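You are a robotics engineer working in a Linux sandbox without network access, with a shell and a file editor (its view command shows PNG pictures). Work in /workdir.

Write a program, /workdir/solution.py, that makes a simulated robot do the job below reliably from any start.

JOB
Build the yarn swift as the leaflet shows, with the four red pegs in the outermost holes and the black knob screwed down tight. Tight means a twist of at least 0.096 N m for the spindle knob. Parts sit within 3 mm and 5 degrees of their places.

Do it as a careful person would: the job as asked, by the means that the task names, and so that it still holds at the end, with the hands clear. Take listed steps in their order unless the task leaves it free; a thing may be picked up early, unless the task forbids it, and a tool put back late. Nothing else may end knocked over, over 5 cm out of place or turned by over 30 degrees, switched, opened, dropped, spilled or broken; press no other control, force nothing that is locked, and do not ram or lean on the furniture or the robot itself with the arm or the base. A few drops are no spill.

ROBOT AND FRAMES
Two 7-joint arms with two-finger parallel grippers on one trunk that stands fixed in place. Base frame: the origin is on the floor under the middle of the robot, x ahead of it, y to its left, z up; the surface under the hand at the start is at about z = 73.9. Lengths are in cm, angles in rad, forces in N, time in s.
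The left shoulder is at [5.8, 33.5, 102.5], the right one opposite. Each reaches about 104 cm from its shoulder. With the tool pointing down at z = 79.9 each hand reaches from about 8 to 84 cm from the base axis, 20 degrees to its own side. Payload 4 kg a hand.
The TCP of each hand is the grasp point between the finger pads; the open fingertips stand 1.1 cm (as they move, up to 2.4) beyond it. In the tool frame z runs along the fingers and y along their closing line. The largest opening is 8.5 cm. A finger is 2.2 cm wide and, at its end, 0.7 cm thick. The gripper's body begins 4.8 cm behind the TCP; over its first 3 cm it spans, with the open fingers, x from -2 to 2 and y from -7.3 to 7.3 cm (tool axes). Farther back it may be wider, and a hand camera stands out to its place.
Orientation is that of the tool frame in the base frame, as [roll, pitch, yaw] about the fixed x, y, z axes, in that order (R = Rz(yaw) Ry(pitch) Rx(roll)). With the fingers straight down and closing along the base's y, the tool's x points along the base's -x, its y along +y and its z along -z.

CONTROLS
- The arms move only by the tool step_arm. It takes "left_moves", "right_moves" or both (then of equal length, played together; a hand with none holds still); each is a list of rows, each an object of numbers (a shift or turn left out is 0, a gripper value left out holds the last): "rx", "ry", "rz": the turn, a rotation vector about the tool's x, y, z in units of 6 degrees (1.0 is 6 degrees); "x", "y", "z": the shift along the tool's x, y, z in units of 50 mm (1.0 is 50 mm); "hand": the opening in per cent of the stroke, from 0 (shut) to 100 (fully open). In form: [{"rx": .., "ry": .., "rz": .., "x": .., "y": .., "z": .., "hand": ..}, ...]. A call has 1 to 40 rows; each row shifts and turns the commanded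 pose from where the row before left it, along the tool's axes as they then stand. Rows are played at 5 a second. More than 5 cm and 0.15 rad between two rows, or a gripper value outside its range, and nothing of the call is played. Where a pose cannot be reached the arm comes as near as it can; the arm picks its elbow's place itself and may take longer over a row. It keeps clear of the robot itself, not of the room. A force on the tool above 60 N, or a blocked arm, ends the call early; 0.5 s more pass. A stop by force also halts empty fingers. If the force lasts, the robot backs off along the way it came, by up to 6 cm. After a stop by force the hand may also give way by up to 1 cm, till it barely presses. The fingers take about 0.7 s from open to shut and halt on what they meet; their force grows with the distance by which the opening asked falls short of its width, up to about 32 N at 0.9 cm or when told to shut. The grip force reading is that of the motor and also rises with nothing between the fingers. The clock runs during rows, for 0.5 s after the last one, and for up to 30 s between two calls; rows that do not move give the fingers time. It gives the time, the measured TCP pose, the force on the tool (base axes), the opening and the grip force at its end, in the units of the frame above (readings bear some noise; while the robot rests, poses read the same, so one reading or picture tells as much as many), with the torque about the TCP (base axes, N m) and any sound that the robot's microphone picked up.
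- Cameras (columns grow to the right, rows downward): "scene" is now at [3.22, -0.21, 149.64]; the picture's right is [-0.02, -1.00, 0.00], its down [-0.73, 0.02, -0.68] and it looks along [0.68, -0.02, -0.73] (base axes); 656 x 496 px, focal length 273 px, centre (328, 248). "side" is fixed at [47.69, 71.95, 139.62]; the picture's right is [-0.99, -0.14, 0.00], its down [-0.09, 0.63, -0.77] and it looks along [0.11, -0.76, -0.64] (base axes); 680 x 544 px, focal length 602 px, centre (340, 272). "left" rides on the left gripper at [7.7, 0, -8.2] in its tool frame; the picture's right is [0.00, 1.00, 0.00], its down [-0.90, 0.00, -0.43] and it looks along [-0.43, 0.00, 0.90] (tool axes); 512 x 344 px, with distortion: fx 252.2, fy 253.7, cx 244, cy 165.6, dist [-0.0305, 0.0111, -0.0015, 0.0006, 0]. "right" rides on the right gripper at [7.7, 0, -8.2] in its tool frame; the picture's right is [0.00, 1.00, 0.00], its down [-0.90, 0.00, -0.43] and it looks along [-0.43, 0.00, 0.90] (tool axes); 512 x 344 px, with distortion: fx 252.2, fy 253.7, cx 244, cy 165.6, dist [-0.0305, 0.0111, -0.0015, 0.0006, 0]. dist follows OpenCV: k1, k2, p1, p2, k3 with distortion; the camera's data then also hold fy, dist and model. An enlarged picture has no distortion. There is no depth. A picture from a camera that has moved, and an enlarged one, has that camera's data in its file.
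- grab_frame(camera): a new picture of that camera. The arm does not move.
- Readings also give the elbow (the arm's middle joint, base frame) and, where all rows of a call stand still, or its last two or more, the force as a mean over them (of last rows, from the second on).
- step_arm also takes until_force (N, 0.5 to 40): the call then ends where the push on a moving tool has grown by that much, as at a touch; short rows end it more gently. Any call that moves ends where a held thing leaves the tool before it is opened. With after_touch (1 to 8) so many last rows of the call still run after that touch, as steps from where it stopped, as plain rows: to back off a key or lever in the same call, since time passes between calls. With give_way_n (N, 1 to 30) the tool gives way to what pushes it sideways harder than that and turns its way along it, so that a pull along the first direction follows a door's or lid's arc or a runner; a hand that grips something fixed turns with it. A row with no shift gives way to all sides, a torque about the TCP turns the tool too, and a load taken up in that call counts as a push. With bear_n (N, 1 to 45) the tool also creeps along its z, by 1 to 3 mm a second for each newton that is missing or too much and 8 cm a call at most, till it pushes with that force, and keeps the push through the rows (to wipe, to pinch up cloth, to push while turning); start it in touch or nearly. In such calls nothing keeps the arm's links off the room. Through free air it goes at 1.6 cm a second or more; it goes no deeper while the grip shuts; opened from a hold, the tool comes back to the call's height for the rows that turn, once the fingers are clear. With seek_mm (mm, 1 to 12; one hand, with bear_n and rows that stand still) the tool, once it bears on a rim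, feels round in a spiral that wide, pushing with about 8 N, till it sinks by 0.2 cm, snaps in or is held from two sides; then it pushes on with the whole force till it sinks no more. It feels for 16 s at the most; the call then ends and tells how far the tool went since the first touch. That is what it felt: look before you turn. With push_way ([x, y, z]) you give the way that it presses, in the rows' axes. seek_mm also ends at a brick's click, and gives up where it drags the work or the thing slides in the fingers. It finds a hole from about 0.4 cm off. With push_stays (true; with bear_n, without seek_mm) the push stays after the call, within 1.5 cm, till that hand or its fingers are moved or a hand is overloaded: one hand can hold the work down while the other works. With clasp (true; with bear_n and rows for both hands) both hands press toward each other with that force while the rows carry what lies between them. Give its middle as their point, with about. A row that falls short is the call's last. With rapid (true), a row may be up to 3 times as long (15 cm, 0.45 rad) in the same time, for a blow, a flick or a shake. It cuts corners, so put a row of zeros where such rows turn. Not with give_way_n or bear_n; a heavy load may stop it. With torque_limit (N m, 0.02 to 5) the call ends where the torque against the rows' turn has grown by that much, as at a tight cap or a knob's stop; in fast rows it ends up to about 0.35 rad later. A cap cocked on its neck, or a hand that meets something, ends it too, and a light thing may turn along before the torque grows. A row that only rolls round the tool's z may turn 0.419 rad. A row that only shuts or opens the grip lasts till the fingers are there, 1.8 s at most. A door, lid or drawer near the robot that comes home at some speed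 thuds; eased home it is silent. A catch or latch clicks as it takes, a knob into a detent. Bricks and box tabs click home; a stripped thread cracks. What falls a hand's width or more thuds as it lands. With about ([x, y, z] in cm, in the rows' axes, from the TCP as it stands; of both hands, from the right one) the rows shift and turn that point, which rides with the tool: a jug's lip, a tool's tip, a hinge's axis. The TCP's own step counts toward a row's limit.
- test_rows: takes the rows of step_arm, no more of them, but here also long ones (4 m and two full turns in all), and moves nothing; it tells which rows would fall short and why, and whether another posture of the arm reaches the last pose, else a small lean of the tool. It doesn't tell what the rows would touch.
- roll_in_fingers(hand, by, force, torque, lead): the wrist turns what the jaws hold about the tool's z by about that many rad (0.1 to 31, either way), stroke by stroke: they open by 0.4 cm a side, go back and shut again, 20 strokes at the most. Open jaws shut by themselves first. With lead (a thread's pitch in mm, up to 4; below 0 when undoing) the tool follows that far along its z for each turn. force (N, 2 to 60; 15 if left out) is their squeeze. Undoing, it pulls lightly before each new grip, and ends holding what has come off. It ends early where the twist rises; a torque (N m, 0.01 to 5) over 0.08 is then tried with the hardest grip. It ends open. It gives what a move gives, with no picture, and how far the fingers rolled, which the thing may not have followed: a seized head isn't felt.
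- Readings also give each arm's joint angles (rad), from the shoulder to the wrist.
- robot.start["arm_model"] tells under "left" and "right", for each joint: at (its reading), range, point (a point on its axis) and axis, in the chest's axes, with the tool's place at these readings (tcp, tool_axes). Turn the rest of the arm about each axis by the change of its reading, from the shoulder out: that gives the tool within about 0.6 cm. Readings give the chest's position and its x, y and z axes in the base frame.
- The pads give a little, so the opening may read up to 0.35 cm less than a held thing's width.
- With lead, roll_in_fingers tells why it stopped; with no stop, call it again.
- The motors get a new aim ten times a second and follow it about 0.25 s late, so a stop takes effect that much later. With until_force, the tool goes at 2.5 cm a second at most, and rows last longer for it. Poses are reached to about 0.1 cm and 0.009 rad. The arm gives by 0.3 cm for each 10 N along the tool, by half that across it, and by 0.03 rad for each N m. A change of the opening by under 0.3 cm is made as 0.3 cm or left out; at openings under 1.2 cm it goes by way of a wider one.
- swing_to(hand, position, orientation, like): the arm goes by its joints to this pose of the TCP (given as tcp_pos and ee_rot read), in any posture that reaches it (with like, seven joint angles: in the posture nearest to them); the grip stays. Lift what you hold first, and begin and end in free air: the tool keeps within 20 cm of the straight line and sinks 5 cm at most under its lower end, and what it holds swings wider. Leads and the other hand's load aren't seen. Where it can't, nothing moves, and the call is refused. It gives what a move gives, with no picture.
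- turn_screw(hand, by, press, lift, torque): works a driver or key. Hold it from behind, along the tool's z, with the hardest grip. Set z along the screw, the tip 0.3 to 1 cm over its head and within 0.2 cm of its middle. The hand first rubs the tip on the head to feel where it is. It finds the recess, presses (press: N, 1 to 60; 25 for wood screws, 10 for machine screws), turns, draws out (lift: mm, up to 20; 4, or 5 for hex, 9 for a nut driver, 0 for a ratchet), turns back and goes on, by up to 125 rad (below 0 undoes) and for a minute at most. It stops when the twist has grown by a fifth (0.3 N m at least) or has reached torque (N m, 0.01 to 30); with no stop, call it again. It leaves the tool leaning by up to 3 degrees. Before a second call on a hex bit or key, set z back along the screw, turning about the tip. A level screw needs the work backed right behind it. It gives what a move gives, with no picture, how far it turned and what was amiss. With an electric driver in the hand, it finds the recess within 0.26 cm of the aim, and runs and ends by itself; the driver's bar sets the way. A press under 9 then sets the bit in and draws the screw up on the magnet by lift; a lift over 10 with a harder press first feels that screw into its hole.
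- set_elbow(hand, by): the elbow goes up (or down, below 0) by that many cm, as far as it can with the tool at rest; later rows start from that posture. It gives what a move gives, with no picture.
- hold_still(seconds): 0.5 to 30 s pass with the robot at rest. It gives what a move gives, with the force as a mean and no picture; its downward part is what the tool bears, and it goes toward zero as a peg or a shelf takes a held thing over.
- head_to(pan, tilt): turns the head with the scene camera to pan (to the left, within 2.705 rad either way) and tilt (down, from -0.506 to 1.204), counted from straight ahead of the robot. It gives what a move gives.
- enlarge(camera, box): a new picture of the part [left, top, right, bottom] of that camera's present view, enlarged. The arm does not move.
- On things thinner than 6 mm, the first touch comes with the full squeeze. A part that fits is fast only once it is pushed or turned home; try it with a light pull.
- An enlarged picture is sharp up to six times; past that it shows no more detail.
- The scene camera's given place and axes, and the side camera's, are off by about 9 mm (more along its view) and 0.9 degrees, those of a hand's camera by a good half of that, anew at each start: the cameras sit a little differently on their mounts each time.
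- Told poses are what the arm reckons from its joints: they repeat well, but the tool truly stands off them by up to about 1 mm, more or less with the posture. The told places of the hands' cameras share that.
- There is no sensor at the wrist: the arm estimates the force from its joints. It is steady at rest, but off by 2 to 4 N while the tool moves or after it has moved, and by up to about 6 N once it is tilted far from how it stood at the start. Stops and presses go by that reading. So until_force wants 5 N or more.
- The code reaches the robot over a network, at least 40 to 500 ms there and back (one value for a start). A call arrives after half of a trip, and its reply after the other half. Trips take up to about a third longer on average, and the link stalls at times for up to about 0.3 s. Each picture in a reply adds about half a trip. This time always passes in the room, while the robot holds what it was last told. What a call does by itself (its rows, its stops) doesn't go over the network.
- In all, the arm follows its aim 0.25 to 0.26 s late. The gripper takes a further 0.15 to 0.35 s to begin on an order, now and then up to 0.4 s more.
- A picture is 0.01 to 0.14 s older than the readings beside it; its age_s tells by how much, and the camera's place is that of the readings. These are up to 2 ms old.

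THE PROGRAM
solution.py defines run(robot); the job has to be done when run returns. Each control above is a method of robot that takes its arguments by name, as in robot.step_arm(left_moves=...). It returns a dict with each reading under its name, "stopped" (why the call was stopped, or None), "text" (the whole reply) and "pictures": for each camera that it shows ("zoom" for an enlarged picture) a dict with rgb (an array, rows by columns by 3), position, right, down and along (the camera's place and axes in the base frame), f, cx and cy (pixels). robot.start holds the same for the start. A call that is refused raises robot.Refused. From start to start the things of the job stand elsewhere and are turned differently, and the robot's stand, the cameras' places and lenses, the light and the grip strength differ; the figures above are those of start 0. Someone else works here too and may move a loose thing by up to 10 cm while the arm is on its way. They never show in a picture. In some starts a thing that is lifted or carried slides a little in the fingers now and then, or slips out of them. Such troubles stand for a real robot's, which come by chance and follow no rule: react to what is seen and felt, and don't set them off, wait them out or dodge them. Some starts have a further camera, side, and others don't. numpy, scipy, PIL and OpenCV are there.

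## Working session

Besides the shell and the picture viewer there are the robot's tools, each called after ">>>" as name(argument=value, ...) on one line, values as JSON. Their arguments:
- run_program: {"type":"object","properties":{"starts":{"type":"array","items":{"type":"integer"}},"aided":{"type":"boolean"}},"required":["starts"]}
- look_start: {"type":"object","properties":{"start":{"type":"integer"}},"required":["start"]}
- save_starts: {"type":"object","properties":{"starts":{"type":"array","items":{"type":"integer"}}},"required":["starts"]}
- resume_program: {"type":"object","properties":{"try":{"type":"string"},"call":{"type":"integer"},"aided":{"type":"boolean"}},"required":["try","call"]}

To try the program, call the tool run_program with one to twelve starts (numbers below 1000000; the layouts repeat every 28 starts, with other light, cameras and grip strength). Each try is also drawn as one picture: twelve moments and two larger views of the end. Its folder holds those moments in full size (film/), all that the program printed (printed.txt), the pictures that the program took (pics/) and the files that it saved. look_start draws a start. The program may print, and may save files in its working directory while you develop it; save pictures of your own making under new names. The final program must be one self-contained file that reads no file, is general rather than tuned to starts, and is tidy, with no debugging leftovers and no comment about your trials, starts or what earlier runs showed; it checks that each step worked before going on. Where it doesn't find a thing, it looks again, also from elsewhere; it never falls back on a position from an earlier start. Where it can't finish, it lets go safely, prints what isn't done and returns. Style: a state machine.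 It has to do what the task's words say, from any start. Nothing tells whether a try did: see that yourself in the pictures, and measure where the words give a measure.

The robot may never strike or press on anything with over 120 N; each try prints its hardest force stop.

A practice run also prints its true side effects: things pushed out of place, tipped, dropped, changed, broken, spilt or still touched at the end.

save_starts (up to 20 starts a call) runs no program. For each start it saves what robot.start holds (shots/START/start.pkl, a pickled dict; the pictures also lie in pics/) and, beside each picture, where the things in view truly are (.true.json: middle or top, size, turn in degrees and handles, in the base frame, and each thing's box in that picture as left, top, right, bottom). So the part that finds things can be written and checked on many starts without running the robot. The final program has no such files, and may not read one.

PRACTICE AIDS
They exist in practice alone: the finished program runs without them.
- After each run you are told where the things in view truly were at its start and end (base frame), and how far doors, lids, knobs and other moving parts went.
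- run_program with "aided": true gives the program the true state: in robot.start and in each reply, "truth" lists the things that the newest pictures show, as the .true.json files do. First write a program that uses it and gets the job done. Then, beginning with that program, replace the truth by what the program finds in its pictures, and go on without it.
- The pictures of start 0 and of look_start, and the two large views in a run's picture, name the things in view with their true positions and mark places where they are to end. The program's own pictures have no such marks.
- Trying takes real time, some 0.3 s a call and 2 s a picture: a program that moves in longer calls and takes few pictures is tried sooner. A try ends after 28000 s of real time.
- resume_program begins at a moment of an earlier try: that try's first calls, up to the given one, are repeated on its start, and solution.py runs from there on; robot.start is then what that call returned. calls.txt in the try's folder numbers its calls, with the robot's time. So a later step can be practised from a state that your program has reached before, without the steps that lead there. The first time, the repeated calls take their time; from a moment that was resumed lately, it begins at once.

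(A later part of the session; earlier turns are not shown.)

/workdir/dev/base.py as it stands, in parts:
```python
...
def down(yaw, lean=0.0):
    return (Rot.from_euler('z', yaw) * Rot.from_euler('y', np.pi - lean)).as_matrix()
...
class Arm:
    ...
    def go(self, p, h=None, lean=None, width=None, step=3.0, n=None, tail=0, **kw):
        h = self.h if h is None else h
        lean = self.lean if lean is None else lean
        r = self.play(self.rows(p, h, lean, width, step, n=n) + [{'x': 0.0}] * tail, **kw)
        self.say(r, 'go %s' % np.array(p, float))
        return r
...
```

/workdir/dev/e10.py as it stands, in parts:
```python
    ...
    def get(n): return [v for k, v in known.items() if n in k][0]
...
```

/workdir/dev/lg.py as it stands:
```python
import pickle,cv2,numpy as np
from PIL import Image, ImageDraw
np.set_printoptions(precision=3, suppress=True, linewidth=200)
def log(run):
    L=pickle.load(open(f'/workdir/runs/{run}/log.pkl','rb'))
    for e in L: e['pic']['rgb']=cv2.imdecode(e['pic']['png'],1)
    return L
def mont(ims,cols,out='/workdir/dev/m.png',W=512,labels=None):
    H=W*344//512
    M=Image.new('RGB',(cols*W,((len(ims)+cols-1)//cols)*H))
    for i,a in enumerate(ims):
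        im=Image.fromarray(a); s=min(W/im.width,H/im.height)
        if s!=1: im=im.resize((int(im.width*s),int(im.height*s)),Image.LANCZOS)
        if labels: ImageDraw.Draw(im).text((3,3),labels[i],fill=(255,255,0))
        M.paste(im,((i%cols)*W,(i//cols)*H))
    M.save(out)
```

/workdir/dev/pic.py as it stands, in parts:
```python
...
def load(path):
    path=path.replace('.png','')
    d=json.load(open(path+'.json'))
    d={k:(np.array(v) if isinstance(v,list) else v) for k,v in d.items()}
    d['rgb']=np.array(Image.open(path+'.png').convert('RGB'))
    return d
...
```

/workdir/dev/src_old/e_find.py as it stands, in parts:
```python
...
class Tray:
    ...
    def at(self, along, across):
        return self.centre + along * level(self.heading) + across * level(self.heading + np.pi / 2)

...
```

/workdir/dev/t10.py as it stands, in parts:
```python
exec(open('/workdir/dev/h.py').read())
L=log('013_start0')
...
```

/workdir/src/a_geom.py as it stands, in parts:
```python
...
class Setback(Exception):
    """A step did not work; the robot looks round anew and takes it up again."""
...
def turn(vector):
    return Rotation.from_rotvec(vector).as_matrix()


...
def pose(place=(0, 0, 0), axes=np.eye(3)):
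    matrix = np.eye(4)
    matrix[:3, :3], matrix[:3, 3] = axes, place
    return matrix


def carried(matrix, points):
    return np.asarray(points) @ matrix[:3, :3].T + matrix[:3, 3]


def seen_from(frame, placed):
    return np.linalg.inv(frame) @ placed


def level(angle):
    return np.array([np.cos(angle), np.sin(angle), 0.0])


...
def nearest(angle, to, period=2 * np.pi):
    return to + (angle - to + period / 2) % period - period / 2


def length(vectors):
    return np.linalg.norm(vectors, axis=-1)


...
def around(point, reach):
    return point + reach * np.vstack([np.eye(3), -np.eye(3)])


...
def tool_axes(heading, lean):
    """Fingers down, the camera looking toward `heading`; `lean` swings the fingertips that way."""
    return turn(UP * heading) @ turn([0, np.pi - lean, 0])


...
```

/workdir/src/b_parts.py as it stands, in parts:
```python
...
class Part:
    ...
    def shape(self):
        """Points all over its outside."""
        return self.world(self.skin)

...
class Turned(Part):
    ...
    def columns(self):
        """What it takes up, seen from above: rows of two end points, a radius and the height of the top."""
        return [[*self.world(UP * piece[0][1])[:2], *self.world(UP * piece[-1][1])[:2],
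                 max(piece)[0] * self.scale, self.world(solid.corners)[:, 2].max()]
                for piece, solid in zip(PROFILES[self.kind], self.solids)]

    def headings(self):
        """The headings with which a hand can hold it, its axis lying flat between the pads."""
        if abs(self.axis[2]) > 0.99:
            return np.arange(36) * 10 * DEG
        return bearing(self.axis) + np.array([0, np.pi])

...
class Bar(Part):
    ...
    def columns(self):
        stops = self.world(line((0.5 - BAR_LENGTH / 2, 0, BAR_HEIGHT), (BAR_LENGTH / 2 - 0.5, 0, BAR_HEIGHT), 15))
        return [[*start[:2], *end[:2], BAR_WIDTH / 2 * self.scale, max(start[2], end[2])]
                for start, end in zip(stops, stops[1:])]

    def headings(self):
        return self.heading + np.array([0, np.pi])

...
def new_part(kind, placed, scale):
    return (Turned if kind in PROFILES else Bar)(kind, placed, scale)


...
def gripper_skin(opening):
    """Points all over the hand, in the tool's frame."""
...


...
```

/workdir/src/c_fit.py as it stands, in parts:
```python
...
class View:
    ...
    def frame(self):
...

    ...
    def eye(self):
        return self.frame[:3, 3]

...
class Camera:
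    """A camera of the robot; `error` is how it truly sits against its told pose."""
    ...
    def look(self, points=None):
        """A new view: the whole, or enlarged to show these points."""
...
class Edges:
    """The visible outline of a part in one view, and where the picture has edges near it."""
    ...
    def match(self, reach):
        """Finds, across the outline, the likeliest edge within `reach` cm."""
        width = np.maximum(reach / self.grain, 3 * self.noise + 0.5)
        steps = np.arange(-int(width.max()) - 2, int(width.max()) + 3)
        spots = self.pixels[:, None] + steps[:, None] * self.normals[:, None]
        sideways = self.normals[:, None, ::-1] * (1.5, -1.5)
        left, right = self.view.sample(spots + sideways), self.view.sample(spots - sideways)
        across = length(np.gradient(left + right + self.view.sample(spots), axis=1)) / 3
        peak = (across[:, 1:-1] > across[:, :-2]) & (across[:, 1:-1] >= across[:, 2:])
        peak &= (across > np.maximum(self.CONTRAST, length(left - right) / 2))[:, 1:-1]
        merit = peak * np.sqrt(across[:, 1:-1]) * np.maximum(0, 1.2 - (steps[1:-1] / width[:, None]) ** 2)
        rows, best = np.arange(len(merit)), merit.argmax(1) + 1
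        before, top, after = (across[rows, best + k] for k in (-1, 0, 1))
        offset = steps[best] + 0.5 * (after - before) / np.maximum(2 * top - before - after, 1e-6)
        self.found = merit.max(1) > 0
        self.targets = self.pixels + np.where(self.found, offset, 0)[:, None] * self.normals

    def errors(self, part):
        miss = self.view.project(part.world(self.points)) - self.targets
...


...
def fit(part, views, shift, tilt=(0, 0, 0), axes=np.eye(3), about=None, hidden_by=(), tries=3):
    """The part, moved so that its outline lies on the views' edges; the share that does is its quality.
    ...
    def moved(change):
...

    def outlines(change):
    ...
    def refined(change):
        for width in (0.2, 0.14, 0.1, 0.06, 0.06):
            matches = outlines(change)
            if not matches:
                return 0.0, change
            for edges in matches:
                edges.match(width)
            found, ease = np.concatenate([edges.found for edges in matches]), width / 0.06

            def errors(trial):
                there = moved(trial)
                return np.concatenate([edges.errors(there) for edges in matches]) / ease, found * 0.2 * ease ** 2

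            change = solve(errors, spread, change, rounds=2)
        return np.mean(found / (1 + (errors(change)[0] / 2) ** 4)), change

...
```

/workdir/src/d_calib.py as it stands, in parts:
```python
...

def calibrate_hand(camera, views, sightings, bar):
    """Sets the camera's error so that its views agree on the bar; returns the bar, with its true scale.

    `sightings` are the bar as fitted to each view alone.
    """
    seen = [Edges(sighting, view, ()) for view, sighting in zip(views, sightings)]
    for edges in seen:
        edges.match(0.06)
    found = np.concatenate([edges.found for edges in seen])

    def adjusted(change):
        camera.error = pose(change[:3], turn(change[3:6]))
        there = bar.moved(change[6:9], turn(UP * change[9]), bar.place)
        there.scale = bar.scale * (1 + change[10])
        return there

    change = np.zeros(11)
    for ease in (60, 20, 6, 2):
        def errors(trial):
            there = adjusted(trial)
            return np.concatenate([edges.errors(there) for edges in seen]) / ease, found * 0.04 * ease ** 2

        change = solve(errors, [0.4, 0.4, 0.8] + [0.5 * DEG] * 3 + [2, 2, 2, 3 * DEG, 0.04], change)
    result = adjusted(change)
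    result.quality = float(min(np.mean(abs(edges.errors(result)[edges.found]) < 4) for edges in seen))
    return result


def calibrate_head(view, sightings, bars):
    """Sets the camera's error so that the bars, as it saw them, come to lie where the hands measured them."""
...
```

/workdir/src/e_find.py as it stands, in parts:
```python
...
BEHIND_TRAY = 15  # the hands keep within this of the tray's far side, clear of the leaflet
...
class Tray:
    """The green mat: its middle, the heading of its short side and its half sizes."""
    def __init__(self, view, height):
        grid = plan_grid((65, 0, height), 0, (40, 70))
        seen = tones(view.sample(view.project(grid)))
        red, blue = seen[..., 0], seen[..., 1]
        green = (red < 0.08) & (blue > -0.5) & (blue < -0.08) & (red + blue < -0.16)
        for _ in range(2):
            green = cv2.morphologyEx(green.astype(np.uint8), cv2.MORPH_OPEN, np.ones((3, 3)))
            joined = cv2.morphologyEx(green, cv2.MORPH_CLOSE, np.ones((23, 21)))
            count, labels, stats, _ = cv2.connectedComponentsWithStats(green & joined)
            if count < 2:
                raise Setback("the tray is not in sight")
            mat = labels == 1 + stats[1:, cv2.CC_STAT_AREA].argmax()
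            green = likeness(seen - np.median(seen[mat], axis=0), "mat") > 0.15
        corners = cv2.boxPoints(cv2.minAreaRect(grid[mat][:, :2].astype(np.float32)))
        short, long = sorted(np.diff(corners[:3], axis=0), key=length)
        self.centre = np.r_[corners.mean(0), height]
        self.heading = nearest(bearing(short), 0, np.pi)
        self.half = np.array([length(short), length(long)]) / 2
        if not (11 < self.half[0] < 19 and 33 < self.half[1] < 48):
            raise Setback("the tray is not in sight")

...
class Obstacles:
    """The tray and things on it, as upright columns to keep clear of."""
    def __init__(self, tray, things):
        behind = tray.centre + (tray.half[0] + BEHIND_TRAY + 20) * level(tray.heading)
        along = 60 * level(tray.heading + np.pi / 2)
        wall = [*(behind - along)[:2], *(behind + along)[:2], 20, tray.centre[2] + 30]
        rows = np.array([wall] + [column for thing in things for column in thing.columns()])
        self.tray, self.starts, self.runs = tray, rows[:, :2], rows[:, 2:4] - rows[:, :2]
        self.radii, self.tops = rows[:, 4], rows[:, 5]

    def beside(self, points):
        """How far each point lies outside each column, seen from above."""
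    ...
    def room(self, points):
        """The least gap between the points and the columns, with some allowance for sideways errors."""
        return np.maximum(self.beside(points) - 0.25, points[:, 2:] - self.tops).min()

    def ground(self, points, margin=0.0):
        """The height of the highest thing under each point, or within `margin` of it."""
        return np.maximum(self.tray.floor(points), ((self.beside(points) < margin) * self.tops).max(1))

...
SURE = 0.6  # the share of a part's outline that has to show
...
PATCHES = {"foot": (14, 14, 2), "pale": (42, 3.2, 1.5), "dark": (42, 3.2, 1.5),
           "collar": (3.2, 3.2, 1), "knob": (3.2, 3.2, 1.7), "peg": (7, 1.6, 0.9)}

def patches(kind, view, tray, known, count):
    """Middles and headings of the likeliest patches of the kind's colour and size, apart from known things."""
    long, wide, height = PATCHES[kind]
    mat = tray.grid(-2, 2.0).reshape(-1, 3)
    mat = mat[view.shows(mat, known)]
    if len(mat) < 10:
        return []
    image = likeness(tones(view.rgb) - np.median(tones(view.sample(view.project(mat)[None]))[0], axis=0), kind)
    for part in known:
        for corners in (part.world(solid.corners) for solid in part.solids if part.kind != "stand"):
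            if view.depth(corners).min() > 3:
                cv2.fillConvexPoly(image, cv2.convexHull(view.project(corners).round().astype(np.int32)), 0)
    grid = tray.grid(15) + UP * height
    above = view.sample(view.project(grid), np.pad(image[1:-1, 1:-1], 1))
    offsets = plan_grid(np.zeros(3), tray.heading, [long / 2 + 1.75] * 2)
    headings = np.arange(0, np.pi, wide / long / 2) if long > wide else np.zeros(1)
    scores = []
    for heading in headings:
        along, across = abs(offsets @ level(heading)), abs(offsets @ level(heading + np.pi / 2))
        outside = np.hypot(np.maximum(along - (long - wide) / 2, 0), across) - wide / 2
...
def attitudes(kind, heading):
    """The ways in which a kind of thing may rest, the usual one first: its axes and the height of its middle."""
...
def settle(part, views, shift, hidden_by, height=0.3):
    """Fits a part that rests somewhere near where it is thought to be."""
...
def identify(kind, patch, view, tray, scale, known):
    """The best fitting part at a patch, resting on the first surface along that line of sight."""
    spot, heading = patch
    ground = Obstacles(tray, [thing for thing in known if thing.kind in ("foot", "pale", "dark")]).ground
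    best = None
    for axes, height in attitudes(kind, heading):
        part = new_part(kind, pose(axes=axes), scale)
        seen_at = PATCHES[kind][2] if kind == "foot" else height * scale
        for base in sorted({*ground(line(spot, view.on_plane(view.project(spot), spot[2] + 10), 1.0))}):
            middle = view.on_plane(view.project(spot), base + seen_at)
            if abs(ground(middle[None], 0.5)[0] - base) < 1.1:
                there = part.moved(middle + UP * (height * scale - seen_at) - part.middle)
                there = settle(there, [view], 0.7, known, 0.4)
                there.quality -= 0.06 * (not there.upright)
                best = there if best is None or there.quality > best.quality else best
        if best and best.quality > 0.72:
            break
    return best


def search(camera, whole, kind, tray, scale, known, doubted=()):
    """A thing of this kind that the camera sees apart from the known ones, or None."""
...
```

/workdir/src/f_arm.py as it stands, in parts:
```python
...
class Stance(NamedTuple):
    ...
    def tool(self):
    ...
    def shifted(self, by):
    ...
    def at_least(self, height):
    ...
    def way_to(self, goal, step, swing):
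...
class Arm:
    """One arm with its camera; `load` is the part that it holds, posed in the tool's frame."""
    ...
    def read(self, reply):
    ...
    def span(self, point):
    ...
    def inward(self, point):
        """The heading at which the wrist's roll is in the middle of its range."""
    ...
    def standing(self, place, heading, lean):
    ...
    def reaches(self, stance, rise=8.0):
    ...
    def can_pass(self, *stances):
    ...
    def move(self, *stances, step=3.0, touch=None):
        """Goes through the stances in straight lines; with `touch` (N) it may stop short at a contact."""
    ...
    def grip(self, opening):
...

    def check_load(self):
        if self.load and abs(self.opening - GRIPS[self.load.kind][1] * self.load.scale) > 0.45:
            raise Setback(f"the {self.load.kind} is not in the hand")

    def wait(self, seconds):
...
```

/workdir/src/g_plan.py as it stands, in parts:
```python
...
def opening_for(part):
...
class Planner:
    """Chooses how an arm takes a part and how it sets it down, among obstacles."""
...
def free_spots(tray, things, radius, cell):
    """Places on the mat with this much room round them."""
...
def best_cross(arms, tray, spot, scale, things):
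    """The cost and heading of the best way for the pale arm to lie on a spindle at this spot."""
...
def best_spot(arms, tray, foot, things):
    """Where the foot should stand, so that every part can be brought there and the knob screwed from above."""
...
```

```bash
cd /workdir && python3 - <<'E'
e=open('src/e_find.py').read()
e=e.replace('''            joined = cv2.morphologyEx(green, cv2.MORPH_CLOSE, np.ones((23, 21)))
            count, labels, stats, _ = cv2.connectedComponentsWithStats(green & joined)
''','''            count, labels, stats, _ = cv2.connectedComponentsWithStats(green)
''')
e=e.replace('''        behind = tray.centre + (tray.half[0] + BEHIND_TRAY + 20) * level(tray.heading)
        along = 60 * level(tray.heading + np.pi / 2)
        wall = [*(behind - along)[:2], *(behind + along)[:2], 20, tray.centre[2] + 30]
        rows = np.array([wall] + [column for thing in things for column in thing.columns()])
''','''        rows = np.array([column for thing in things for column in thing.columns()]).reshape(-1, 6)
''')
e=e.replace('''        """The least gap between the points and the columns, with some allowance for sideways errors."""
        return np.maximum(self.beside(points) - 0.25, points[:, 2:] - self.tops).min()
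''','''        """The least gap between the points and the columns, with some allowance for sideways errors."""
        behind = self.tray.half[0] + BEHIND_TRAY - ((points - self.tray.centre) @ level(self.tray.heading)).max()
        return np.maximum(self.beside(points) - 0.25, points[:, 2:] - self.tops).min(initial=behind)
''')
e=e.replace('''((self.beside(points) < margin) * self.tops).max(1))''','''((self.beside(points) < margin) * self.tops).max(1, initial=0))''')
e=e.replace('''    for part in known:
        for corners in (part.world(solid.corners) for solid in part.solids if part.kind != "stand"):
            if view.depth(corners).min() > 3:
''','''    for part in known:
        for corners in (part.world(solid.corners) for solid in part.solids):
            if LOOK_ALIKES.get(kind) == part.kind and view.depth(corners).min() > 3:
''')
e=e.replace('''

def patches(''','''LOOK_ALIKES = {"peg": "peg", "knob": "dark"}


def patches(''')
e=e.replace('''settle(there, [view], 0.7, known, 0.4)''','''settle(there, [view], 0.7, known, 1.2 if isinstance(part, Bar) else 0.4)''')
open('src/e_find.py','w').write(e)
d=open('src/d_calib.py').read()
d=d.replace('''def calibrate_hand(camera, views, sightings, bar):
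    """Sets the camera's error so that its views agree on the bar; returns the bar, with its true scale.

    `sightings` are the bar as fitted to each view alone.
    """
    seen = [Edges(sighting, view, ()) for view, sighting in zip(views, sightings)]
    for edges in seen:
        edges.match(0.06)
''','''def calibrate_hand(camera, seen, bar):
    """Sets the camera's error so that the edges seen in its views agree on the bar.

    Returns the bar with its true scale; its quality is the worst view's agreement.
    """
''')
open('src/d_calib.py','w').write(d)
c=open('src/c_fit.py').read()
c=c.replace('''        self.targets = self.pixels + np.where(self.found, offset, 0)[:, None] * self.normals
''','''        self.targets = self.pixels + np.where(self.found, offset, 0)[:, None] * self.normals
        return self
''')
c=c.replace('''            matches = outlines(change)
            if not matches:
                return 0.0, change
            for edges in matches:
                edges.match(width)
''','''            matches = [edges.match(width) for edges in outlines(change)]
            if not matches:
                return 0.0, change
''')
open('src/c_fit.py','w').write(c)
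E
cat > src/h_job.py <<'E'


# ---------------------------------------------------------------- the job

class Seat(NamedTuple):
    """Where a part goes: on which part, where in that part's frame, and how far in from the first touch."""
    base: str
    place: tuple
    depth: float


def on_spindle(height):
    return Seat("foot", (0, 0, height), SPINDLE_TOP - height)


def in_hole(bar, side):
    return Seat(bar, (side * HOLE_PLACES[-1], 0, BAR_HEIGHT - TENON), TENON)


SEATS = {  # in the leaflet's order
    "collar": on_spindle(FOOT_HEIGHT),
    "pale": on_spindle(FOOT_HEIGHT + COLLAR_HEIGHT),
    "dark": on_spindle(FOOT_HEIGHT + COLLAR_HEIGHT),
    "knob": on_spindle(SPINDLE_TOP - 0.5),
    "peg 1": in_hole("pale", -1), "peg 2": in_hole("pale", 1),
    "peg 3": in_hole("dark", -1), "peg 4": in_hole("dark", 1),
}
NAMES = ("foot", *SEATS)
MAT_HEIGHT = 74.5  # a first guess, until the hand cameras have measured it
KNOB_TORQUE, THREAD_PITCH, THREAD_LENGTH = 0.15, 1.25, 0.8
MOST_SETBACKS = 12


class State(enum.Enum):
    CALIBRATE, SURVEY, CHOOSE, FETCH, PLACE, VERIFY, TIGHTEN, INSPECT, RECOVER, END = range(10)


class Builder:
    """The state machine: each state is the method of its name, which returns the next state."""

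    def __init__(self, robot):
        self.robot, self.head = robot, Camera(robot, "scene")
        self.arms = [Arm(robot, "left"), Arm(robot, "right")]
        self.tray, self.scale, self.calibrated = None, 1.0, False
        self.parts, self.stands = {}, []  # what lies or stands about, as last seen
        self.doubted = []  # places at which a close look found nothing
        self.seated, self.tight, self.cross_heading = set(), False, 0.0
        self.arm, self.name = self.arms[0], "foot"  # the hand at work and its part
        self.spot = None  # that part's goal on the mat, if it is not to go on its seat yet

    def run(self):
        state, setbacks = State.CALIBRATE, 0
        while state is not State.END and setbacks <= MOST_SETBACKS:
            try:
                state = getattr(self, state.name.lower())()
            except (Setback, self.robot.Refused) as trouble:
                print(f"{state.name.lower()}: {trouble}")
                state, setbacks = State.RECOVER, setbacks + 1
        self.stand_down()
        undone = [f"seating the {name}" for name in SEATS if name not in self.seated]
        undone += [] if self.tight else ["tightening the knob"]
        print("Not done: " + ", ".join(undone) if undone else "The yarn swift is built.")

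    # ------------------------------------------------------------ states

    def calibrate(self):
        """Measures the cameras' errors, the kit's scale and the mat's height on the two arms of the kit."""
        self.rest()
        self.robot.head_to(pan=0.0, tilt=0.85)
        whole = self.head.look()
        self.tray = Tray(whole, MAT_HEIGHT)
        rough = sorted((self.rough_bar(whole, kind) for kind in ("pale", "dark")), key=lambda bar: -bar.place[1])
        bars = [self.calibrate_arm(arm, bar) for arm, bar in zip(self.arms, rough)]
        self.scale, height = np.mean([(bar.scale, bar.place[2]) for bar in bars], axis=0)
        self.rest()
        whole = self.head.look()
        calibrate_head(whole, [self.bar_from_afar(whole, bar.kind)[0] for bar in bars], bars)
        self.tray = Tray(whole, height)
        self.parts = {bar.kind: new_part(bar.kind, bar.pose, self.scale) for bar in bars}
        self.calibrated = True
        return State.SURVEY

    def survey(self):
        """Looks for the parts that are missing: with the head, then with the hands from above the tray."""
        self.rest()
        self.look_for_missing(self.head)
        across = self.tray.half[1] * level(self.tray.heading + np.pi / 2)
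        for arm, side in itertools.product(self.arms, (0.15, 0.75)):
            if self.missing() and self.aim(arm, self.tray.centre + arm.sign * side * across, 0, -25 * DEG, 38):
                self.look_for_missing(arm.camera)
        if self.missing():
            raise Setback("not found: " + ", ".join(self.missing()))
        self.stands = self.stands or [new_part("stand", part.pose, self.scale) for part in self.parts.values()
                                      if part.kind == "peg" and part.upright]
        return State.CHOOSE

    def choose(self):
        """Settles the next step, in the leaflet's order."""
        if self.missing():
            return State.SURVEY
        foot, self.spot = self.parts["foot"], None
        if not self.seated:
            spot = best_spot(self.arms, self.tray, foot, self.things("foot"))
            if length(spot - foot.place) > 1:
                self.name, self.spot = "foot", foot.at(pose(spot))
                return State.FETCH
        waiting = [name for name in SEATS if name not in self.seated]
        if "knob" in self.seated and not self.tight:
            return State.TIGHTEN
        if not waiting:
            return State.INSPECT
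        self.name = waiting[0]
        if self.name == "pale":
            self.cross_heading = best_cross(self.arms, self.tray, foot.place, self.scale, self.things())[1]
        if self.parts[self.name].kind == "peg":
            self.pair_peg_and_hole(waiting)
        if not self.transfers(self.name, self.goal()):
            self.spot = self.stopover()
        return State.FETCH

    def fetch(self):
        """Goes over the part, looks until it is seen to keep still, and takes it."""
        for _ in range(6):
            before = self.parts[self.name]
            self.arm, grasp = self.best_grasp()
            self.rest(but=self.arm)
            if abs(self.arm.opening - opening_for(before)) > 0.3:
                self.arm.grip(opening_for(before))
            self.travel(self.arm, grasp.shifted(UP * 7))
            part = self.sight()
            heading = min(part.headings(), key=lambda heading: abs(nearest(heading - grasp.heading, 0)))
            if length(part.middle - before.middle) < 0.3 and abs(nearest(heading - grasp.heading, 0)) < 0.2:
                break
        else:
            raise Setback(f"the {self.name} does not keep still")
        arm = self.arm
        grasp = self.planner(self.name).grasp(arm, heading, grasp.lean, self.goal()) or grasp
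        arm.move(grasp.at_least(arm.stance.place[2] - 1), grasp, step=0.5, touch=12)
        if length(arm.stance.place - grasp.place) > 0.5:
            raise Setback(f"the hand met something above the {self.name}")
        arm.grip(0)
        arm.load = part.at(seen_from(grasp.tool, self.parts.pop(self.name).pose))
        arm.check_load()
        return State.PLACE

    def place(self):
        """Carries the load to its goal, sets it in or down, and lets go."""
        arm, tried = self.arm, []
        if self.spot:
            stance = self.best_placing(tried)
            self.travel(arm, stance)
            arm.move(stance, step=0.5, touch=8)
        else:
            while not self.insert(self.best_placing(tried)):
                tried.append(arm.stance.heading)
                if len(tried) == 3:
                    raise Setback(f"the {self.name} does not go in")
        self.let_go(arm)
        return State.VERIFY

    def verify(self):
        """Rises off the part and looks whether it sits where it should."""
        self.travel(self.arm, self.arm.stance.shifted(UP * 7))
        if self.spot:
            self.sight()
        elif self.is_seated(self.arm.camera):
            self.seated.add(self.name)
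        else:
            self.sight()
            raise Setback(f"the {self.name} is not seated")
        return State.CHOOSE

    def tighten(self):
        """Screws the knob down until the twist rises, and looks whether it went down."""
        self.name, self.spot = "knob", None
        self.arm = arm = min(self.arms, key=lambda arm: arm.span(self.goal().place))
        self.rest(but=arm)
        arm.grip(opening_for(self.goal()))
        heading = arm.inward(self.goal().place)
        self.travel(arm, self.planner("knob").grasp(arm, heading, 0, self.goal()).shifted(UP * 5))
        start = self.knob_height()
        grasp = self.planner("knob").grasp(arm, heading, 0, self.goal())
        arm.move(grasp.at_least(arm.stance.place[2] - 1), grasp, step=0.5, touch=12)
        for _ in range(5):
            stopped = arm.read(self.robot.roll_in_fingers(hand=arm.side, by=31, force=15, torque=KNOB_TORQUE,
                                                          lead=THREAD_PITCH))["stopped"]
            if stopped:
                break
        self.travel(arm, grasp.shifted(UP * 5))
        if start - self.knob_height() < THREAD_LENGTH / 2 or "twist" not in (stopped or ""):
            raise Setback("the knob is not tight")
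        self.tight = True
        return State.CHOOSE

    def inspect(self):
        """With the hands clear, looks whether the pegs still stand in their holes."""
        self.rest()
        for self.name in [name for name in SEATS if self.parts[name].kind == "peg"]:
            peg = self.parts[self.name]
            if settle(peg, [self.head.look(peg.shape)], 0.6, self.things(self.name)).quality > SURE:
                continue
            self.seated.remove(self.name)
            self.arm, grasp = self.best_grasp()
            self.travel(self.arm, grasp.shifted(UP * 3))
            self.verify()
            self.rest()
        return State.END

    def recover(self):
        """After a setback: sets a load down, or notes its loss, and begins anew from what is seen."""
        arm = self.arm
        arm.wait(1.5)
        if arm.load and arm.holds():
            self.spot = next((spot for spot in self.spots(arm.held, arm.held.place) if self.placings(spot)), None)
            return State.PLACE if self.spot else State.END
        if arm.load:
            over_seat = not self.spot and length((arm.held.place - self.goal().place)[:2]) < 1.5
            self.let_go(arm)
            if over_seat:
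                return State.VERIFY
            del self.parts[self.name]
        return State.CHOOSE if self.calibrated else State.CALIBRATE

    def stand_down(self):
        """Sets down whatever is still held and takes the hands clear."""
        try:
            if self.arm.load and self.arm.holds():
                self.arm.move(self.arm.stance.shifted(UP * (self.tray.centre[2] - self.arm.held.shape[:, 2].min())),
                              step=0.5, touch=8)
            if self.arm.load:
                self.let_go(self.arm)
            self.rest()
        except (Setback, self.robot.Refused) as trouble:
            print(f"The hands may not be clear: {trouble}")

    # ------------------------------------------------------------ what is known

    def missing(self):
        return [name for name in NAMES if name not in self.parts]

    def things(self, but=None):
        return [part for name, part in self.parts.items() if name != but] + self.stands

    def goal(self, name=None):
        """The part at work, posed where it is to go."""
        if self.spot:
            return self.spot
        name = name or self.name
        seat, heading = SEATS[name], self.cross_heading + (name == "dark") * np.pi / 2
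        return new_part(name.split()[0], pose(self.parts[seat.base].world(seat.place), turn(UP * heading)), self.scale)

    # ------------------------------------------------------------ choosing

    def planner(self, name):
        return Planner(Obstacles(self.tray, self.things(name)), self.parts.get(name) or self.arm.load)

    def transfers(self, name, goal):
        return self.planner(name).transfers(self.arms, goal)

    def placings(self, goal):
        return self.planner(self.name).placings(self.arm, self.arm.load, goal, self.arm.stance.heading)

    def best_grasp(self):
        for _, arm, grasp, placing in self.transfers(self.name, self.goal())[:8]:
            if arm.can_pass(grasp.shifted(UP * 7), grasp, placing.shifted(UP * 6), placing):
                return arm, grasp
        raise Setback(f"no hand can take the {self.name} where it is to go")

    def best_placing(self, tried):
        """The best stance for setting the load down, if possible with a heading that was not yet tried."""
        stances = [stance for _, stance in self.placings(self.goal())]
        for stance in sorted(stances, key=lambda stance: sum(abs(stance.heading - old) < 0.6 for old in tried))[:8]:
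            if self.arm.can_pass(stance.shifted(UP * 6), stance):
                return stance
        raise Setback(f"the hand cannot set the {self.name} down")

    def pair_peg_and_hole(self, waiting):
        """Takes the farthest hole first, so that the hand never reaches over a peg, and the easiest peg for it."""
        arm = min(self.arms, key=lambda arm: arm.span(self.parts[waiting[0]].place))
        self.name = max(waiting, key=lambda name: arm.span(self.goal(name).place))
        costs = {name: [way[0] for way in self.transfers(name, self.goal())] + [np.inf] for name in waiting}
        peg = min(waiting, key=lambda name: costs[name][0])
        self.parts[self.name], self.parts[peg] = self.parts[peg], self.parts[self.name]

    def spots(self, part, near):
        """The part as it might rest on free places of the mat, the nearest places first."""
        things = self.things(self.name)
        places = free_spots(self.tray, things, FOOT_RADIUS + 0.5 if part.kind == "foot" else 4.5, 3.0)
        if isinstance(part, Bar):
            ways = [(turn(UP * (self.tray.heading + np.pi / 2)), BAR_HEIGHT / 2)]
        else:
            ways = [way for heading in np.arange(0, np.pi, 45 * DEG) for way in attitudes(part.kind, heading)]
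            ways = ways[:14] if part.kind != "peg" else ways
        for place in sorted(places, key=lambda place: length(place - near))[:12]:
            for axes, height in ways:
                spot = part.at(pose(place + (UP * height - axes[:, 2] * part.height / 2) * self.scale, axes))
                if Obstacles(self.tray, things).beside(spot.shape).min() > 1 and self.tray.margin(spot.shape).min() > 0.5:
                    yield spot

    def stopover(self):
        """A place and attitude on the mat by way of which the part can be brought to its seat."""
        part, goal = self.parts[self.name], self.goal()
        obstacles = Obstacles(self.tray, self.things(self.name))
        for spot in self.spots(part, (part.place + goal.place) / 2):
            if Planner(obstacles, spot).transfers(self.arms, goal) and self.transfers(self.name, spot):
                return spot
        raise Setback(f"there is no way to bring the {self.name} to its seat")

    # ------------------------------------------------------------ moving

    def travel(self, arm, goal):
        """Goes up, across and down, no higher than things on the way require; stays clear above the goal."""
        hand = np.vstack([gripper_skin(arm.opening)] + ([arm.load.shape] if arm.load else []))
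        margin = 1.2 if isinstance(arm.load, Turned) else 2.2
        obstacles = Obstacles(self.tray, self.things()) if self.calibrated else None

        def clear_height(stance):
            rise = obstacles.rise(carried(stance.tool, hand), margin) if obstacles else 0
            return stance.place[2] + rise if rise else 0

        height = max(map(clear_height, [arm.stance, *arm.stance.way_to(goal, 1.5, 0.07)]))
        for stance in (arm.stance.at_least(height), goal.at_least(height), goal.at_least(clear_height(goal))):
            if length(np.subtract(stance.tool, arm.tool)).max() > 0.1:
                arm.move(stance, step=2.5 if arm.load else 4.0)

    def rest(self, but=None):
        for arm in self.arms:
            if arm is not but and length(arm.stance.place - arm.rest.place) > 3:
                arm.move(arm.stance.at_least((self.tray.centre[2] if self.tray else MAT_HEIGHT) + 19))
                arm.move(arm.rest, step=4.0)

    def let_go(self, arm):
        self.parts[self.name], arm.load = arm.held, None
        arm.grip(opening_for(self.parts[self.name]) - 0.4)

    def aim(self, arm, point, swing, lean, distance):
        """Points the hand's camera at a point from well above all parts; False if the arm cannot."""
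        heading = arm.inward(point) + swing
        place = point - tool_axes(heading, lean) @ carried(arm.mount, UP * distance)
        stance = arm.standing(place, heading, lean).at_least(self.tray.centre[2] + (19 if self.seated else 13))
        self.rest(but=arm)
        if not (arm.reaches(stance, 0) and arm.can_pass(stance)):
            return False
        arm.move(stance, step=4.0)
        return True

    def insert(self, stance):
        """Lines the load up over its seat by sight and lowers it in; False if it stands on the rim instead."""
        arm, depth = self.arm, SEATS[self.name].depth * self.scale

        def at_depth(entered):
            return Planner.placing(arm, arm.load, self.goal(), stance.heading).shifted(UP * (depth - entered))

        self.travel(arm, at_depth(-1.2).shifted(3.5 * level(stance.heading)))
        self.measure()
        self.travel(arm, at_depth(-1.2))
        for _ in range(4):
            arm.move(at_depth(-1.0), at_depth(-0.4), step=0.5)
            self.measure()
            if length((at_depth(0).place - arm.stance.place)[:2]) < 0.1:
                break
        arm.move(at_depth(-0.2), at_depth(min(0.6, depth)), step=0.3, touch=8)
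        self.measure()
        if at_depth(0.25).place[2] < arm.stance.place[2]:
            arm.move(arm.stance.shifted(UP * 1.5), step=0.5)
            return False
        lowest = arm.stance._replace(place=np.r_[arm.stance.place[:2],
                                                 at_depth(0.9 if arm.load.kind == "peg" else depth).place[2]])
        for _ in range(3):
            if arm.stance.place[2] - lowest.place[2] > 0.15:
                arm.move(lowest, step=0.5, touch=8)
        return True

    # ------------------------------------------------------------ looking

    def rough_bar(self, view, kind):
        for middle, heading in patches(kind, view, self.tray, [], 1):
            return Bar(kind, pose(middle - UP * PATCHES[kind][2], turn(UP * heading)), self.scale)
        raise Setback(f"the {kind} arm is not in sight")

    def bar_from_afar(self, whole, kind):
        """The bar as it fits an uncalibrated camera's picture, and that picture."""
        bar = self.rough_bar(whole, kind)
        view = whole.camera.look(bar.shape)
        bar = fit(bar, [view], (1, 1, 0.03 * view.depth(bar.place)), [1.2 * DEG] * 3, view.frame[:3, :3])
        if bar.quality < SURE - 0.1:
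            raise Setback(f"the {kind} arm is not seen clearly")
        return bar, view

    def calibrate_arm(self, arm, rough):
        """Looks at a bar from several sides, which gives the camera's error and the bar's place and scale."""
        arm.camera.error = np.eye(4)
        self.aim(arm, rough.middle, 0, -20 * DEG, 36)
        first, view = self.bar_from_afar(arm.camera.look(), rough.kind)
        seen = [Edges(first, view, ()).match(0.06)]
        bar = first = first.at(pose(first.place, turn(UP * first.heading)))
        end = min(Bar.holes[[1, 4]], key=lambda hole: abs(arm.span(bar.world(hole)) - 45))
        for point, swing, lean in ((end, 0, -35), (end, -100, 0), (end, 0, 12), (end, 100, 0), (end * 0, 0, -15)):
            if self.aim(arm, bar.world(point), swing * DEG, lean * DEG, 23):
                view = arm.camera.look(around(bar.world(point), 5))
                sighting = fit(bar, [view], (0.8, 0.8, 1), np.array([0.7, 0.7, 1.5]) * DEG, about=bar.world(point))
                if sighting.quality > SURE:
                    seen.append(Edges(sighting, view, ()).match(0.06))
                    bar = calibrate_hand(arm.camera, seen, first)
        if len(seen) < 5 or bar.quality < 0.7:
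            raise Setback(f"the {arm.side} camera's views of the {bar.kind} arm do not agree")
        return bar

    def look_for_missing(self, camera):
        whole = camera.look()
        for name in self.missing():
            part = search(camera, whole, name.split()[0], self.tray, self.scale, self.things(), self.doubted)
            if part:
                self.parts[name] = part

    def sight(self):
        """Measures the part at work from where the hand stands, and follows it if it was moved."""
        camera, others = self.arm.camera, self.things(self.name)
        part = self.parts.pop(self.name)
        views = [camera.look(), camera.look(np.vstack([part.world(part.focus), around(part.middle, 3)]))]
        seen = settle(part, views, 0.6, others, 0.5)
        if seen.quality < SURE:
            seen = search(camera, views[0], part.kind, self.tray, self.scale, others)
        if not seen:
            self.doubted.append(part.middle)
            raise Setback(f"the {self.name} is not where it was")
        self.parts[self.name] = seen
        return seen

    def measure(self):
        """Measures the load and the part that it is to go on, in the same pictures."""
        arm, held = self.arm, self.arm.held
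        views = [arm.camera.look(), arm.camera.look(np.vstack([held.world(held.focus), around(self.mouth(), 2)]))]
        for play in (1, 3):
            seen = fit(held, views, (0.25 * play, 0.1, 0.3 * play), np.array([0.5, 4 * play, 0.7]) * DEG,
                       arm.tool[:3, :3], arm.stance.place, self.things())
            if seen.quality > SURE:
                arm.load = seen.at(seen_from(arm.tool, seen.pose))
                return self.measure_base(views, seen)
        raise Setback(f"the {self.name} is not seen in the hand")

    def mouth(self):
        return self.goal().place + UP * SEATS[self.name].depth * self.scale

    def measure_base(self, views, part):
        """Measures what the part at work goes on; what is seated follows the foot and the turning cross."""
        base = SEATS[self.name].base
        for name in [base] + ["pale"] * (self.name == "dark"):
            old, others = self.parts[name], [part] + [thing for thing in self.things(self.name) if thing is not self.parts[name]]
            for play in (1, 6):
                if name == "foot":
                    new = fit(old, views, (0.4 * play, 0.4 * play, 0.25), hidden_by=others)
                else:
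                    new = fit(old, views, [0.3] * 3, np.array([1, 1.2, 2.5 * play]) * DEG, old.pose[:3, :3], None, others)
                if new.quality > SURE:
                    break
            else:
                raise Setback(f"the {name} is not seen clearly")
            spin = 0 if name == "foot" else nearest(new.heading - old.heading, 0)
            for other in self.seated:
                self.parts[other] = self.parts[other].moved((new.place - old.place) * (name == "foot"),
                                                            turn(UP * spin), old.place)
            self.parts[name] = new
            if "pale" in self.seated:
                self.cross_heading = self.parts["pale"].heading

    def is_seated(self, camera):
        goal = self.goal()
        views = [camera.look(), camera.look(np.vstack([goal.world(goal.focus), around(self.mouth(), 2)]))]
        self.measure_base(views, goal)
        goal = self.goal()
        seen = settle(goal, views, 0.3, self.things(self.name), 0.4)
        if seen.quality > SURE:
            self.parts[self.name] = seen
        miss = seen.place - goal.place
        return seen.quality > SURE and length(miss[:2]) < 0.35 and abs(miss[2]) < 0.4

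    def knob_height(self):
        """Measures the knob on the spindle: how high it stands over the foot."""
        knob, camera = self.parts["knob"], self.arm.camera
        views = [camera.look(), camera.look(around(knob.middle, 3))]
        self.measure_base(views, knob)
        seen = settle(self.parts["knob"], views, 0.2, self.things("knob"), 0.6)
        if seen.quality < SURE:
            self.seated.remove("knob")
            del self.parts["knob"]
            raise Setback("the knob is not on the spindle")
        foot = self.parts["foot"]
        self.parts["knob"] = seen.at(pose(np.r_[foot.place[:2], seen.place[2]]))
        return seen.place[2] - foot.place[2]


def run(robot):
    Builder(robot).run()
E
python3 - <<'E'
f=open('/workdir/src/f_arm.py').read()
f=f.replace('''    def check_load(self):
        if self.load and abs(self.opening - GRIPS[self.load.kind][1] * self.load.scale) > 0.45:
''','''    def holds(self):
        return abs(self.opening - GRIPS[self.load.kind][1] * self.load.scale) < 0.5

    def check_load(self):
        if self.load and not self.holds():
''')
open('/workdir/src/f_arm.py','w').write(f)
E
cat > dev/h.py <<'E'
import sys,glob,os,pickle,time,json; sys.path.insert(0,'/workdir/dev')
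from lg import *
src=''.join(open(f).read() for f in sorted(glob.glob('/workdir/src/[a-y]_*.py')))
open('/workdir/dev/_all.py','w').write(src)
exec(compile(src,'/workdir/dev/_all.py','exec'))
def tr(e,k): return [t for t in e['truth'] if k in t['name']]
def tscale(L):
    return [t for e in L for t in e['truth'] if 'arm' in t['name']][0]['size'][0]/42
def tpart(t,k,s):
    c=np.array(t['centre']); c[2]-=t['size'][2]/2
    return new_part(k,pose(c,turn(UP*t['yaw']*DEG)),s)
def draw(view,parts,hidden_by=(),g=0.8,k=1):
    im=(255*(np.clip(view.rgb,0,255)/255)**g).astype(np.uint8)
    if k!=1: im=cv2.resize(im,None,fx=k,fy=k)
    for p in parts:
        E=Edges(p,view,hidden_by)
        if not len(E.points): continue
        E.match(0.06); ok=E.found&(abs(E.errors(p))<2)
        for (u,v),o in zip((E.pixels+.5)*k-.5,ok): cv2.circle(im,(int(round(u*16)),int(round(v*16))),12,(0,255,0) if o else (255,0,255),-1,cv2.LINE_AA,4)
    return im
RUNS=sorted([r.split('/')[-1] for r in glob.glob('/workdir/runs/01[02]_*')], key=lambda s:int(s.split('start')[1]))
def shot_truth(s):
    T={}
    for f in glob.glob(f'/workdir/shots/{s}/pics/*.true.json'):
        for t in json.load(open(f))['things']: T[t['name'],tuple(t['centre'])]=t
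    return dict(truth=list(T.values()))
E
cat > dev/p1.py <<'E'
"""planner dry run on the true layouts"""
exec(open('/workdir/dev/h.py').read())
class Fake:
    Refused=KeyError
    def __init__(s,n): s.start=pickle.load(open(f'/workdir/shots/{n}/start.pkl','rb'))
def world(n):
    B=Builder(Fake(n)); e=shot_truth(n); s=tscale([e]); B.scale=s; B.calibrated=True
    for k in('foot','collar','pale','dark','knob'): B.parts[k]=tpart(tr(e,k)[0],k,s)
    for i,t in enumerate(tr(e,'peg')): B.parts[f'peg {i+1}']=tpart(t,'peg',s)
    f=tr(e,'foot')[0]; T=Tray.__new__(Tray); T.heading=(f['yaw']+90)*DEG; T.centre=B.parts['foot'].place-6*level(T.heading); T.half=np.array([14.85,40.1])*s; B.tray=T
    B.stands=[new_part('stand',p.pose,s) for p in B.parts.values() if p.kind=='peg']
    for a in B.arms: a.stance=a.rest
    return B
def uv(B,p): return ((p-B.tray.centre)@turn(UP*B.tray.heading))[:2].round(0).astype(int).tolist()
def dry(B,tag):
    t0=time.time(); out=[]
    for _ in range(14):
        st=B.choose()
        if st is State.TIGHTEN: B.tight=True; out.append('screw %.0f'%min(a.span(B.parts['foot'].place) for a in B.arms)); continue
        if st is not State.FETCH: break
        c,arm,g,p=B.transfers(B.name,B.goal())[0]
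        out.append('%s%s %s%.0f/%.0f h%.0f/%.0f c%.1f'%(B.name.replace(' ',''),uv(B,B.spot.place) if B.spot else '',arm.side[0],g.lean/DEG,p.lean/DEG,(g.heading-arm.inward(g.place))/DEG,(p.heading-arm.inward(p.place))/DEG,c)+(' X%.0f'%((B.cross_heading-B.tray.heading)/DEG) if B.name=='pale' else ''))
        B.parts[B.name]=B.goal(); arm.stance=p
        if not B.spot: B.seated.add(B.name)
    print(tag,' | '.join(out),'%.1fs'%(time.time()-t0))
if __name__=='__main__':
  for n in [int(x) for x in sys.argv[1:]] or range(20):
    try: dry(world(n),n)
    except Setback as x: print(n,'FAIL',x)
E
python3 dev/p1.py
```

```text
0 foot[-1, 12] l-8/-8 h-1/-8 c1.1 | collar r-8/-8 h26/-9 c3.2 | pale l-8/-8 h111/-46 c3.4 X121 | dark l0/0 h-51/49 c3.4 | knob r-8/-8 h32/-9 c1.0 | screw 59 | peg1 l-22/-22 h36/2 c1.0 | peg3 l-15/-15 h-20/-9 c0.8 | peg4 l-15/-15 h-39/-2 c0.5 | peg2 l-15/-15 h-25/-24 c0.9 8.6s
1 foot[0, 15] r0/0 h-29/-33 c0.9 | collar r0/0 h0/-33 c2.3 | pale l0/0 h-76/44 c2.0 X23 | dark r0/0 h80/75 c4.3 | knob r-8/-8 h2/-33 c1.3 | screw 64 | peg2 l-22/-22 h34/-2 c1.0 | peg3 l-22/-22 h-11/17 c0.6 | peg4 l-15/-15 h-31/-29 c1.1 | peg1 l-15/-15 h-26/1 c0.2 7.5s
2 foot[-2, 15] r0/0 h-27/-33 c0.9 | collar r0/0 h8/-33 c2.3 | pale r-8/-8 h50/-19 c2.8 X20 | dark r0/0 h89/75 c4.5 | knob r0/0 h7/-33 c1.0 | screw 62 | peg3 r-15/-15 h-9/15 c0.4 | peg2 l-22/-22 h22/31 c1.3 | peg1 l-15/-15 h-28/8 c0.5 | peg4 l-15/-15 h-13/-14 c0.8 10.1s
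3 collar r0/0 h-19/-40 c2.5 | pale l0/0 h-89/-30 c2.1 X131 | dark r0/0 h62/0 c3.4 | knob r0/0 h24/0 c0.6 | screw 65 | peg1 r-34/-34 h-16/17 c2.7 | peg3 l-22/-22 h-0/19 c1.3 | peg4 l-15/-15 h26/-2 c1.2 | peg2 l-15/-15 h-9/11 c0.9 8.1s
4 foot[-2, 12] r0/0 h-31/-35 c0.9 | collar r0/0 h1/-35 c2.4 | pale l0/0 h-63/-33 c1.6 X118 | dark r0/0 h86/-10 c3.6 | knob r0/0 h36/-15 c0.7 | screw 59 | peg1 r-15/-15 h-12/14 c0.4 | peg3 l-8/-8 h-54/1 c1.0 | peg4 l-15/-15 h-9/32 c0.4 | peg2 l-15/-15 h-9/1 c0.7 11.7s
5 foot[-1, 12] r0/0 h-35/2 c1.0 | collar r0/0 h24/-8 c2.2 | pale l0/0 h-77/-40 c1.9 X121 | dark r0/0 h75/-13 c3.8 | knob r0/0 h30/-18 c0.7 | screw 59 | peg1 l-15/-15 h39/-4 c0.8 | peg3 l-15/-15 h-27/-16 c0.8 | peg4 l-15/-15 h-36/5 c0.4 | peg2 l-15/-15 h-21/-19 c0.8 9.8s
6 collar l-8/-8 h4/-14 c3.1 | pale l0/0 h-95/-30 c2.2 X132 | dark l0/0 h-51/64 c3.7 | knob l-15/-15 h8/-14 c1.9 | screw 57 | peg1 l-15/-15 h-50/-6 c1.0 | peg3 l-15/-15 h-34/-18 c0.9 | peg4 l-15/-15 h27/-4 c0.7 | peg2 l-15/-15 h-9/13 c0.9 9.2s
7 collar r0/0 h-18/-38 c2.5 | pale l0/0 h-82/-25 c1.9 X135 | dark r0/0 h65/7 c3.2 | knob r0/0 h32/-8 c0.8 | screw 67 | peg1 r-34/-34 h-24/7 c2.8 | peg3 l-22/-22 h-8/8 c1.4 | peg4 l-15/-15 h37/-3 c0.9 | peg2 l-15/-15 h-8/13 c1.0 7.5s
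8 collar r0/0 h-13/-39 c2.6 | pale l0/0 h-68/-17 c1.6 X130 | dark r0/0 h78/12 c3.4 | knob r0/0 h33/1 c0.7 | screw 63 | peg1 r-22/-22 h-18/17 c1.3 | peg3 l-15/-15 h3/19 c1.1 | peg4 l-8/-8 h-52/-10 c1.0 | peg2 l-15/-15 h-7/17 c1.1 9.2s
9 foot[-1, 12] l-8/-8 h25/17 c1.0 | collar r-28/-28 h37/5 c6.9 | pale l0/0 h-89/-51 c1.8 X121 | dark l0/0 h-55/44 c3.5 | knob l-22/-22 h4/-23 c3.2 | screw 61 | peg3 l-15/-15 h31/17 c0.7 | peg1 l-15/-15 h6/38 c0.3 | peg2 l-22/-22 h22/20 c1.2 | peg4 l-15/-15 h17/2 c0.9 7.0s
10 foot[-2, 12] r-8/-8 h-35/-36 c1.3 | collar r-8/-8 h6/-36 c2.8 | pale l0/0 h-78/-44 c2.0 X119 | dark r0/0 h76/-12 c3.4 | knob r-8/-8 h21/-16 c1.0 | screw 63 | peg1 l-22/-22 h38/2 c1.3 | peg3 l-22/-22 h-27/-18 c1.3 | peg4 l-15/-15 h-37/-2 c0.5 | peg2 l-15/-15 h-22/-22 c1.0 6.8s
11 collar r0/0 h-19/-40 c2.6 | pale l0/0 h-68/-16 c1.6 X132 | dark r0/0 h80/16 c3.5 | knob r0/0 h5/-30 c0.9 | screw 66 | peg1 r-22/-22 h-9/24 c1.5 | peg3 l-15/-15 h-30/-14 c1.0 | peg4 l-15/-15 h-31/17 c0.9 | peg2 l-15/-15 h-25/-5 c0.8 8.6s
12 foot[-1, 12] l-8/-8 h24/17 c1.0 | collar r-34/-34 h17/-14 c8.7 | pale l0/0 h-83/-46 c1.6 X122 | dark l-8/-8 h-52/49 c4.0 | knob l-22/-22 h3/-24 c3.2 | screw 62 | peg1 l-22/-22 h31/-4 c1.2 | peg3 l-22/-22 h-24/-14 c1.2 | peg4 l-15/-15 h-44/-8 c0.6 | peg2 l-15/-15 h-29/-29 c1.0 6.1s
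13 foot[-2, 12] l-8/-8 h20/12 c1.0 | collar l-28/-28 h22/-8 c6.5 | pale l0/0 h-85/-45 c1.6 X123 | dark l0/0 h-51/50 c3.7 | knob l-28/-28 h7/-18 c4.7 | screw 59 | peg1 l-15/-15 h35/3 c0.7 | peg3 l-15/-15 h-20/-9 c0.7 | peg4 l-15/-15 h-40/-0 c0.5 | peg2 l-15/-15 h-25/-25 c0.8 7.0s
14 collar r-8/-8 h-26/-34 c3.2 | pale l0/0 h-78/-26 c1.8 X127 | dark r0/0 h73/6 c3.5 | knob r-8/-8 h35/6 c1.0 | screw 64 | peg1 l-28/-28 h-38/1 c2.0 | peg3 l-15/-15 h-22/-9 c0.8 | peg4 l-15/-15 h-37/12 c0.9 | peg2 l-15/-15 h-22/-5 c0.8 8.1s
15 collar r-28/-28 h-38/1 c6.9 | pale l0/0 h-81/-23 c1.9 X132 | dark l0/0 h-47/71 c3.7 | knob r-28/-28 h27/1 c4.5 | screw 66 | peg1 l-34/-34 h-28/8 c3.0 | peg3 l-15/-15 h-23/-11 c0.8 | peg4 l-15/-15 h37/-1 c0.9 | peg2 l-15/-15 h-8/14 c1.0 6.8s
16 collar r-15/-15 h-36/-2 c4.0 | pale l0/0 h-80/-22 c1.8 X130 | dark l0/0 h-41/72 c4.0 | knob l-15/-15 h9/-6 c1.9 | screw 59 | peg1 l-22/-22 h-43/-1 c1.1 | peg3 l-15/-15 h-26/-12 c0.8 | peg4 l-15/-15 h-42/14 c0.9 | peg2 l-15/-15 h-26/-6 c0.8 9.0s
17 collar l-15/-15 h12/-8 c3.9 | pale l0/0 h-81/-25 c1.9 X131 | dark l0/0 h-47/69 c3.6 | knob l-28/-28 h6/-19 c4.7 | screw 65 | peg1 l-28/-28 h-40/-3 c2.1 | peg3 l-15/-15 h-24/-12 c0.9 | peg4 l-15/-15 h36/-2 c0.9 | peg2 l-15/-15 h-9/13 c1.0 7.7s
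18 collar l-22/-22 h8/-6 c5.2 | pale l0/0 h-80/-22 c1.8 X133 | dark l0/0 h-47/72 c3.7 | knob r-28/-28 h-37/2 c4.8 | screw 67 | peg1 l-34/-34 h-27/9 c3.0 | peg3 l-15/-15 h-21/-9 c0.7 | peg4 l-15/-15 h39/1 c0.9 | peg2 l-15/-15 h-36/-14 c1.0 7.0s
19 foot[-1, 12] l-8/-8 h29/22 c1.1 | collar r-22/-22 h-29/-4 c4.8 | pale l0/0 h-77/-40 c1.4 X121 | dark l0/0 h-45/55 c3.6 | knob l-8/-8 h2/-28 c1.2 | screw 58 | peg1 l-15/-15 h34/1 c0.8 | peg3 l-15/-15 h-22/-11 c0.8 | peg4 l-15/-15 h-41/1 c0.5 | peg2 l-15/-15 h-26/-24 c0.9 9.0s
```

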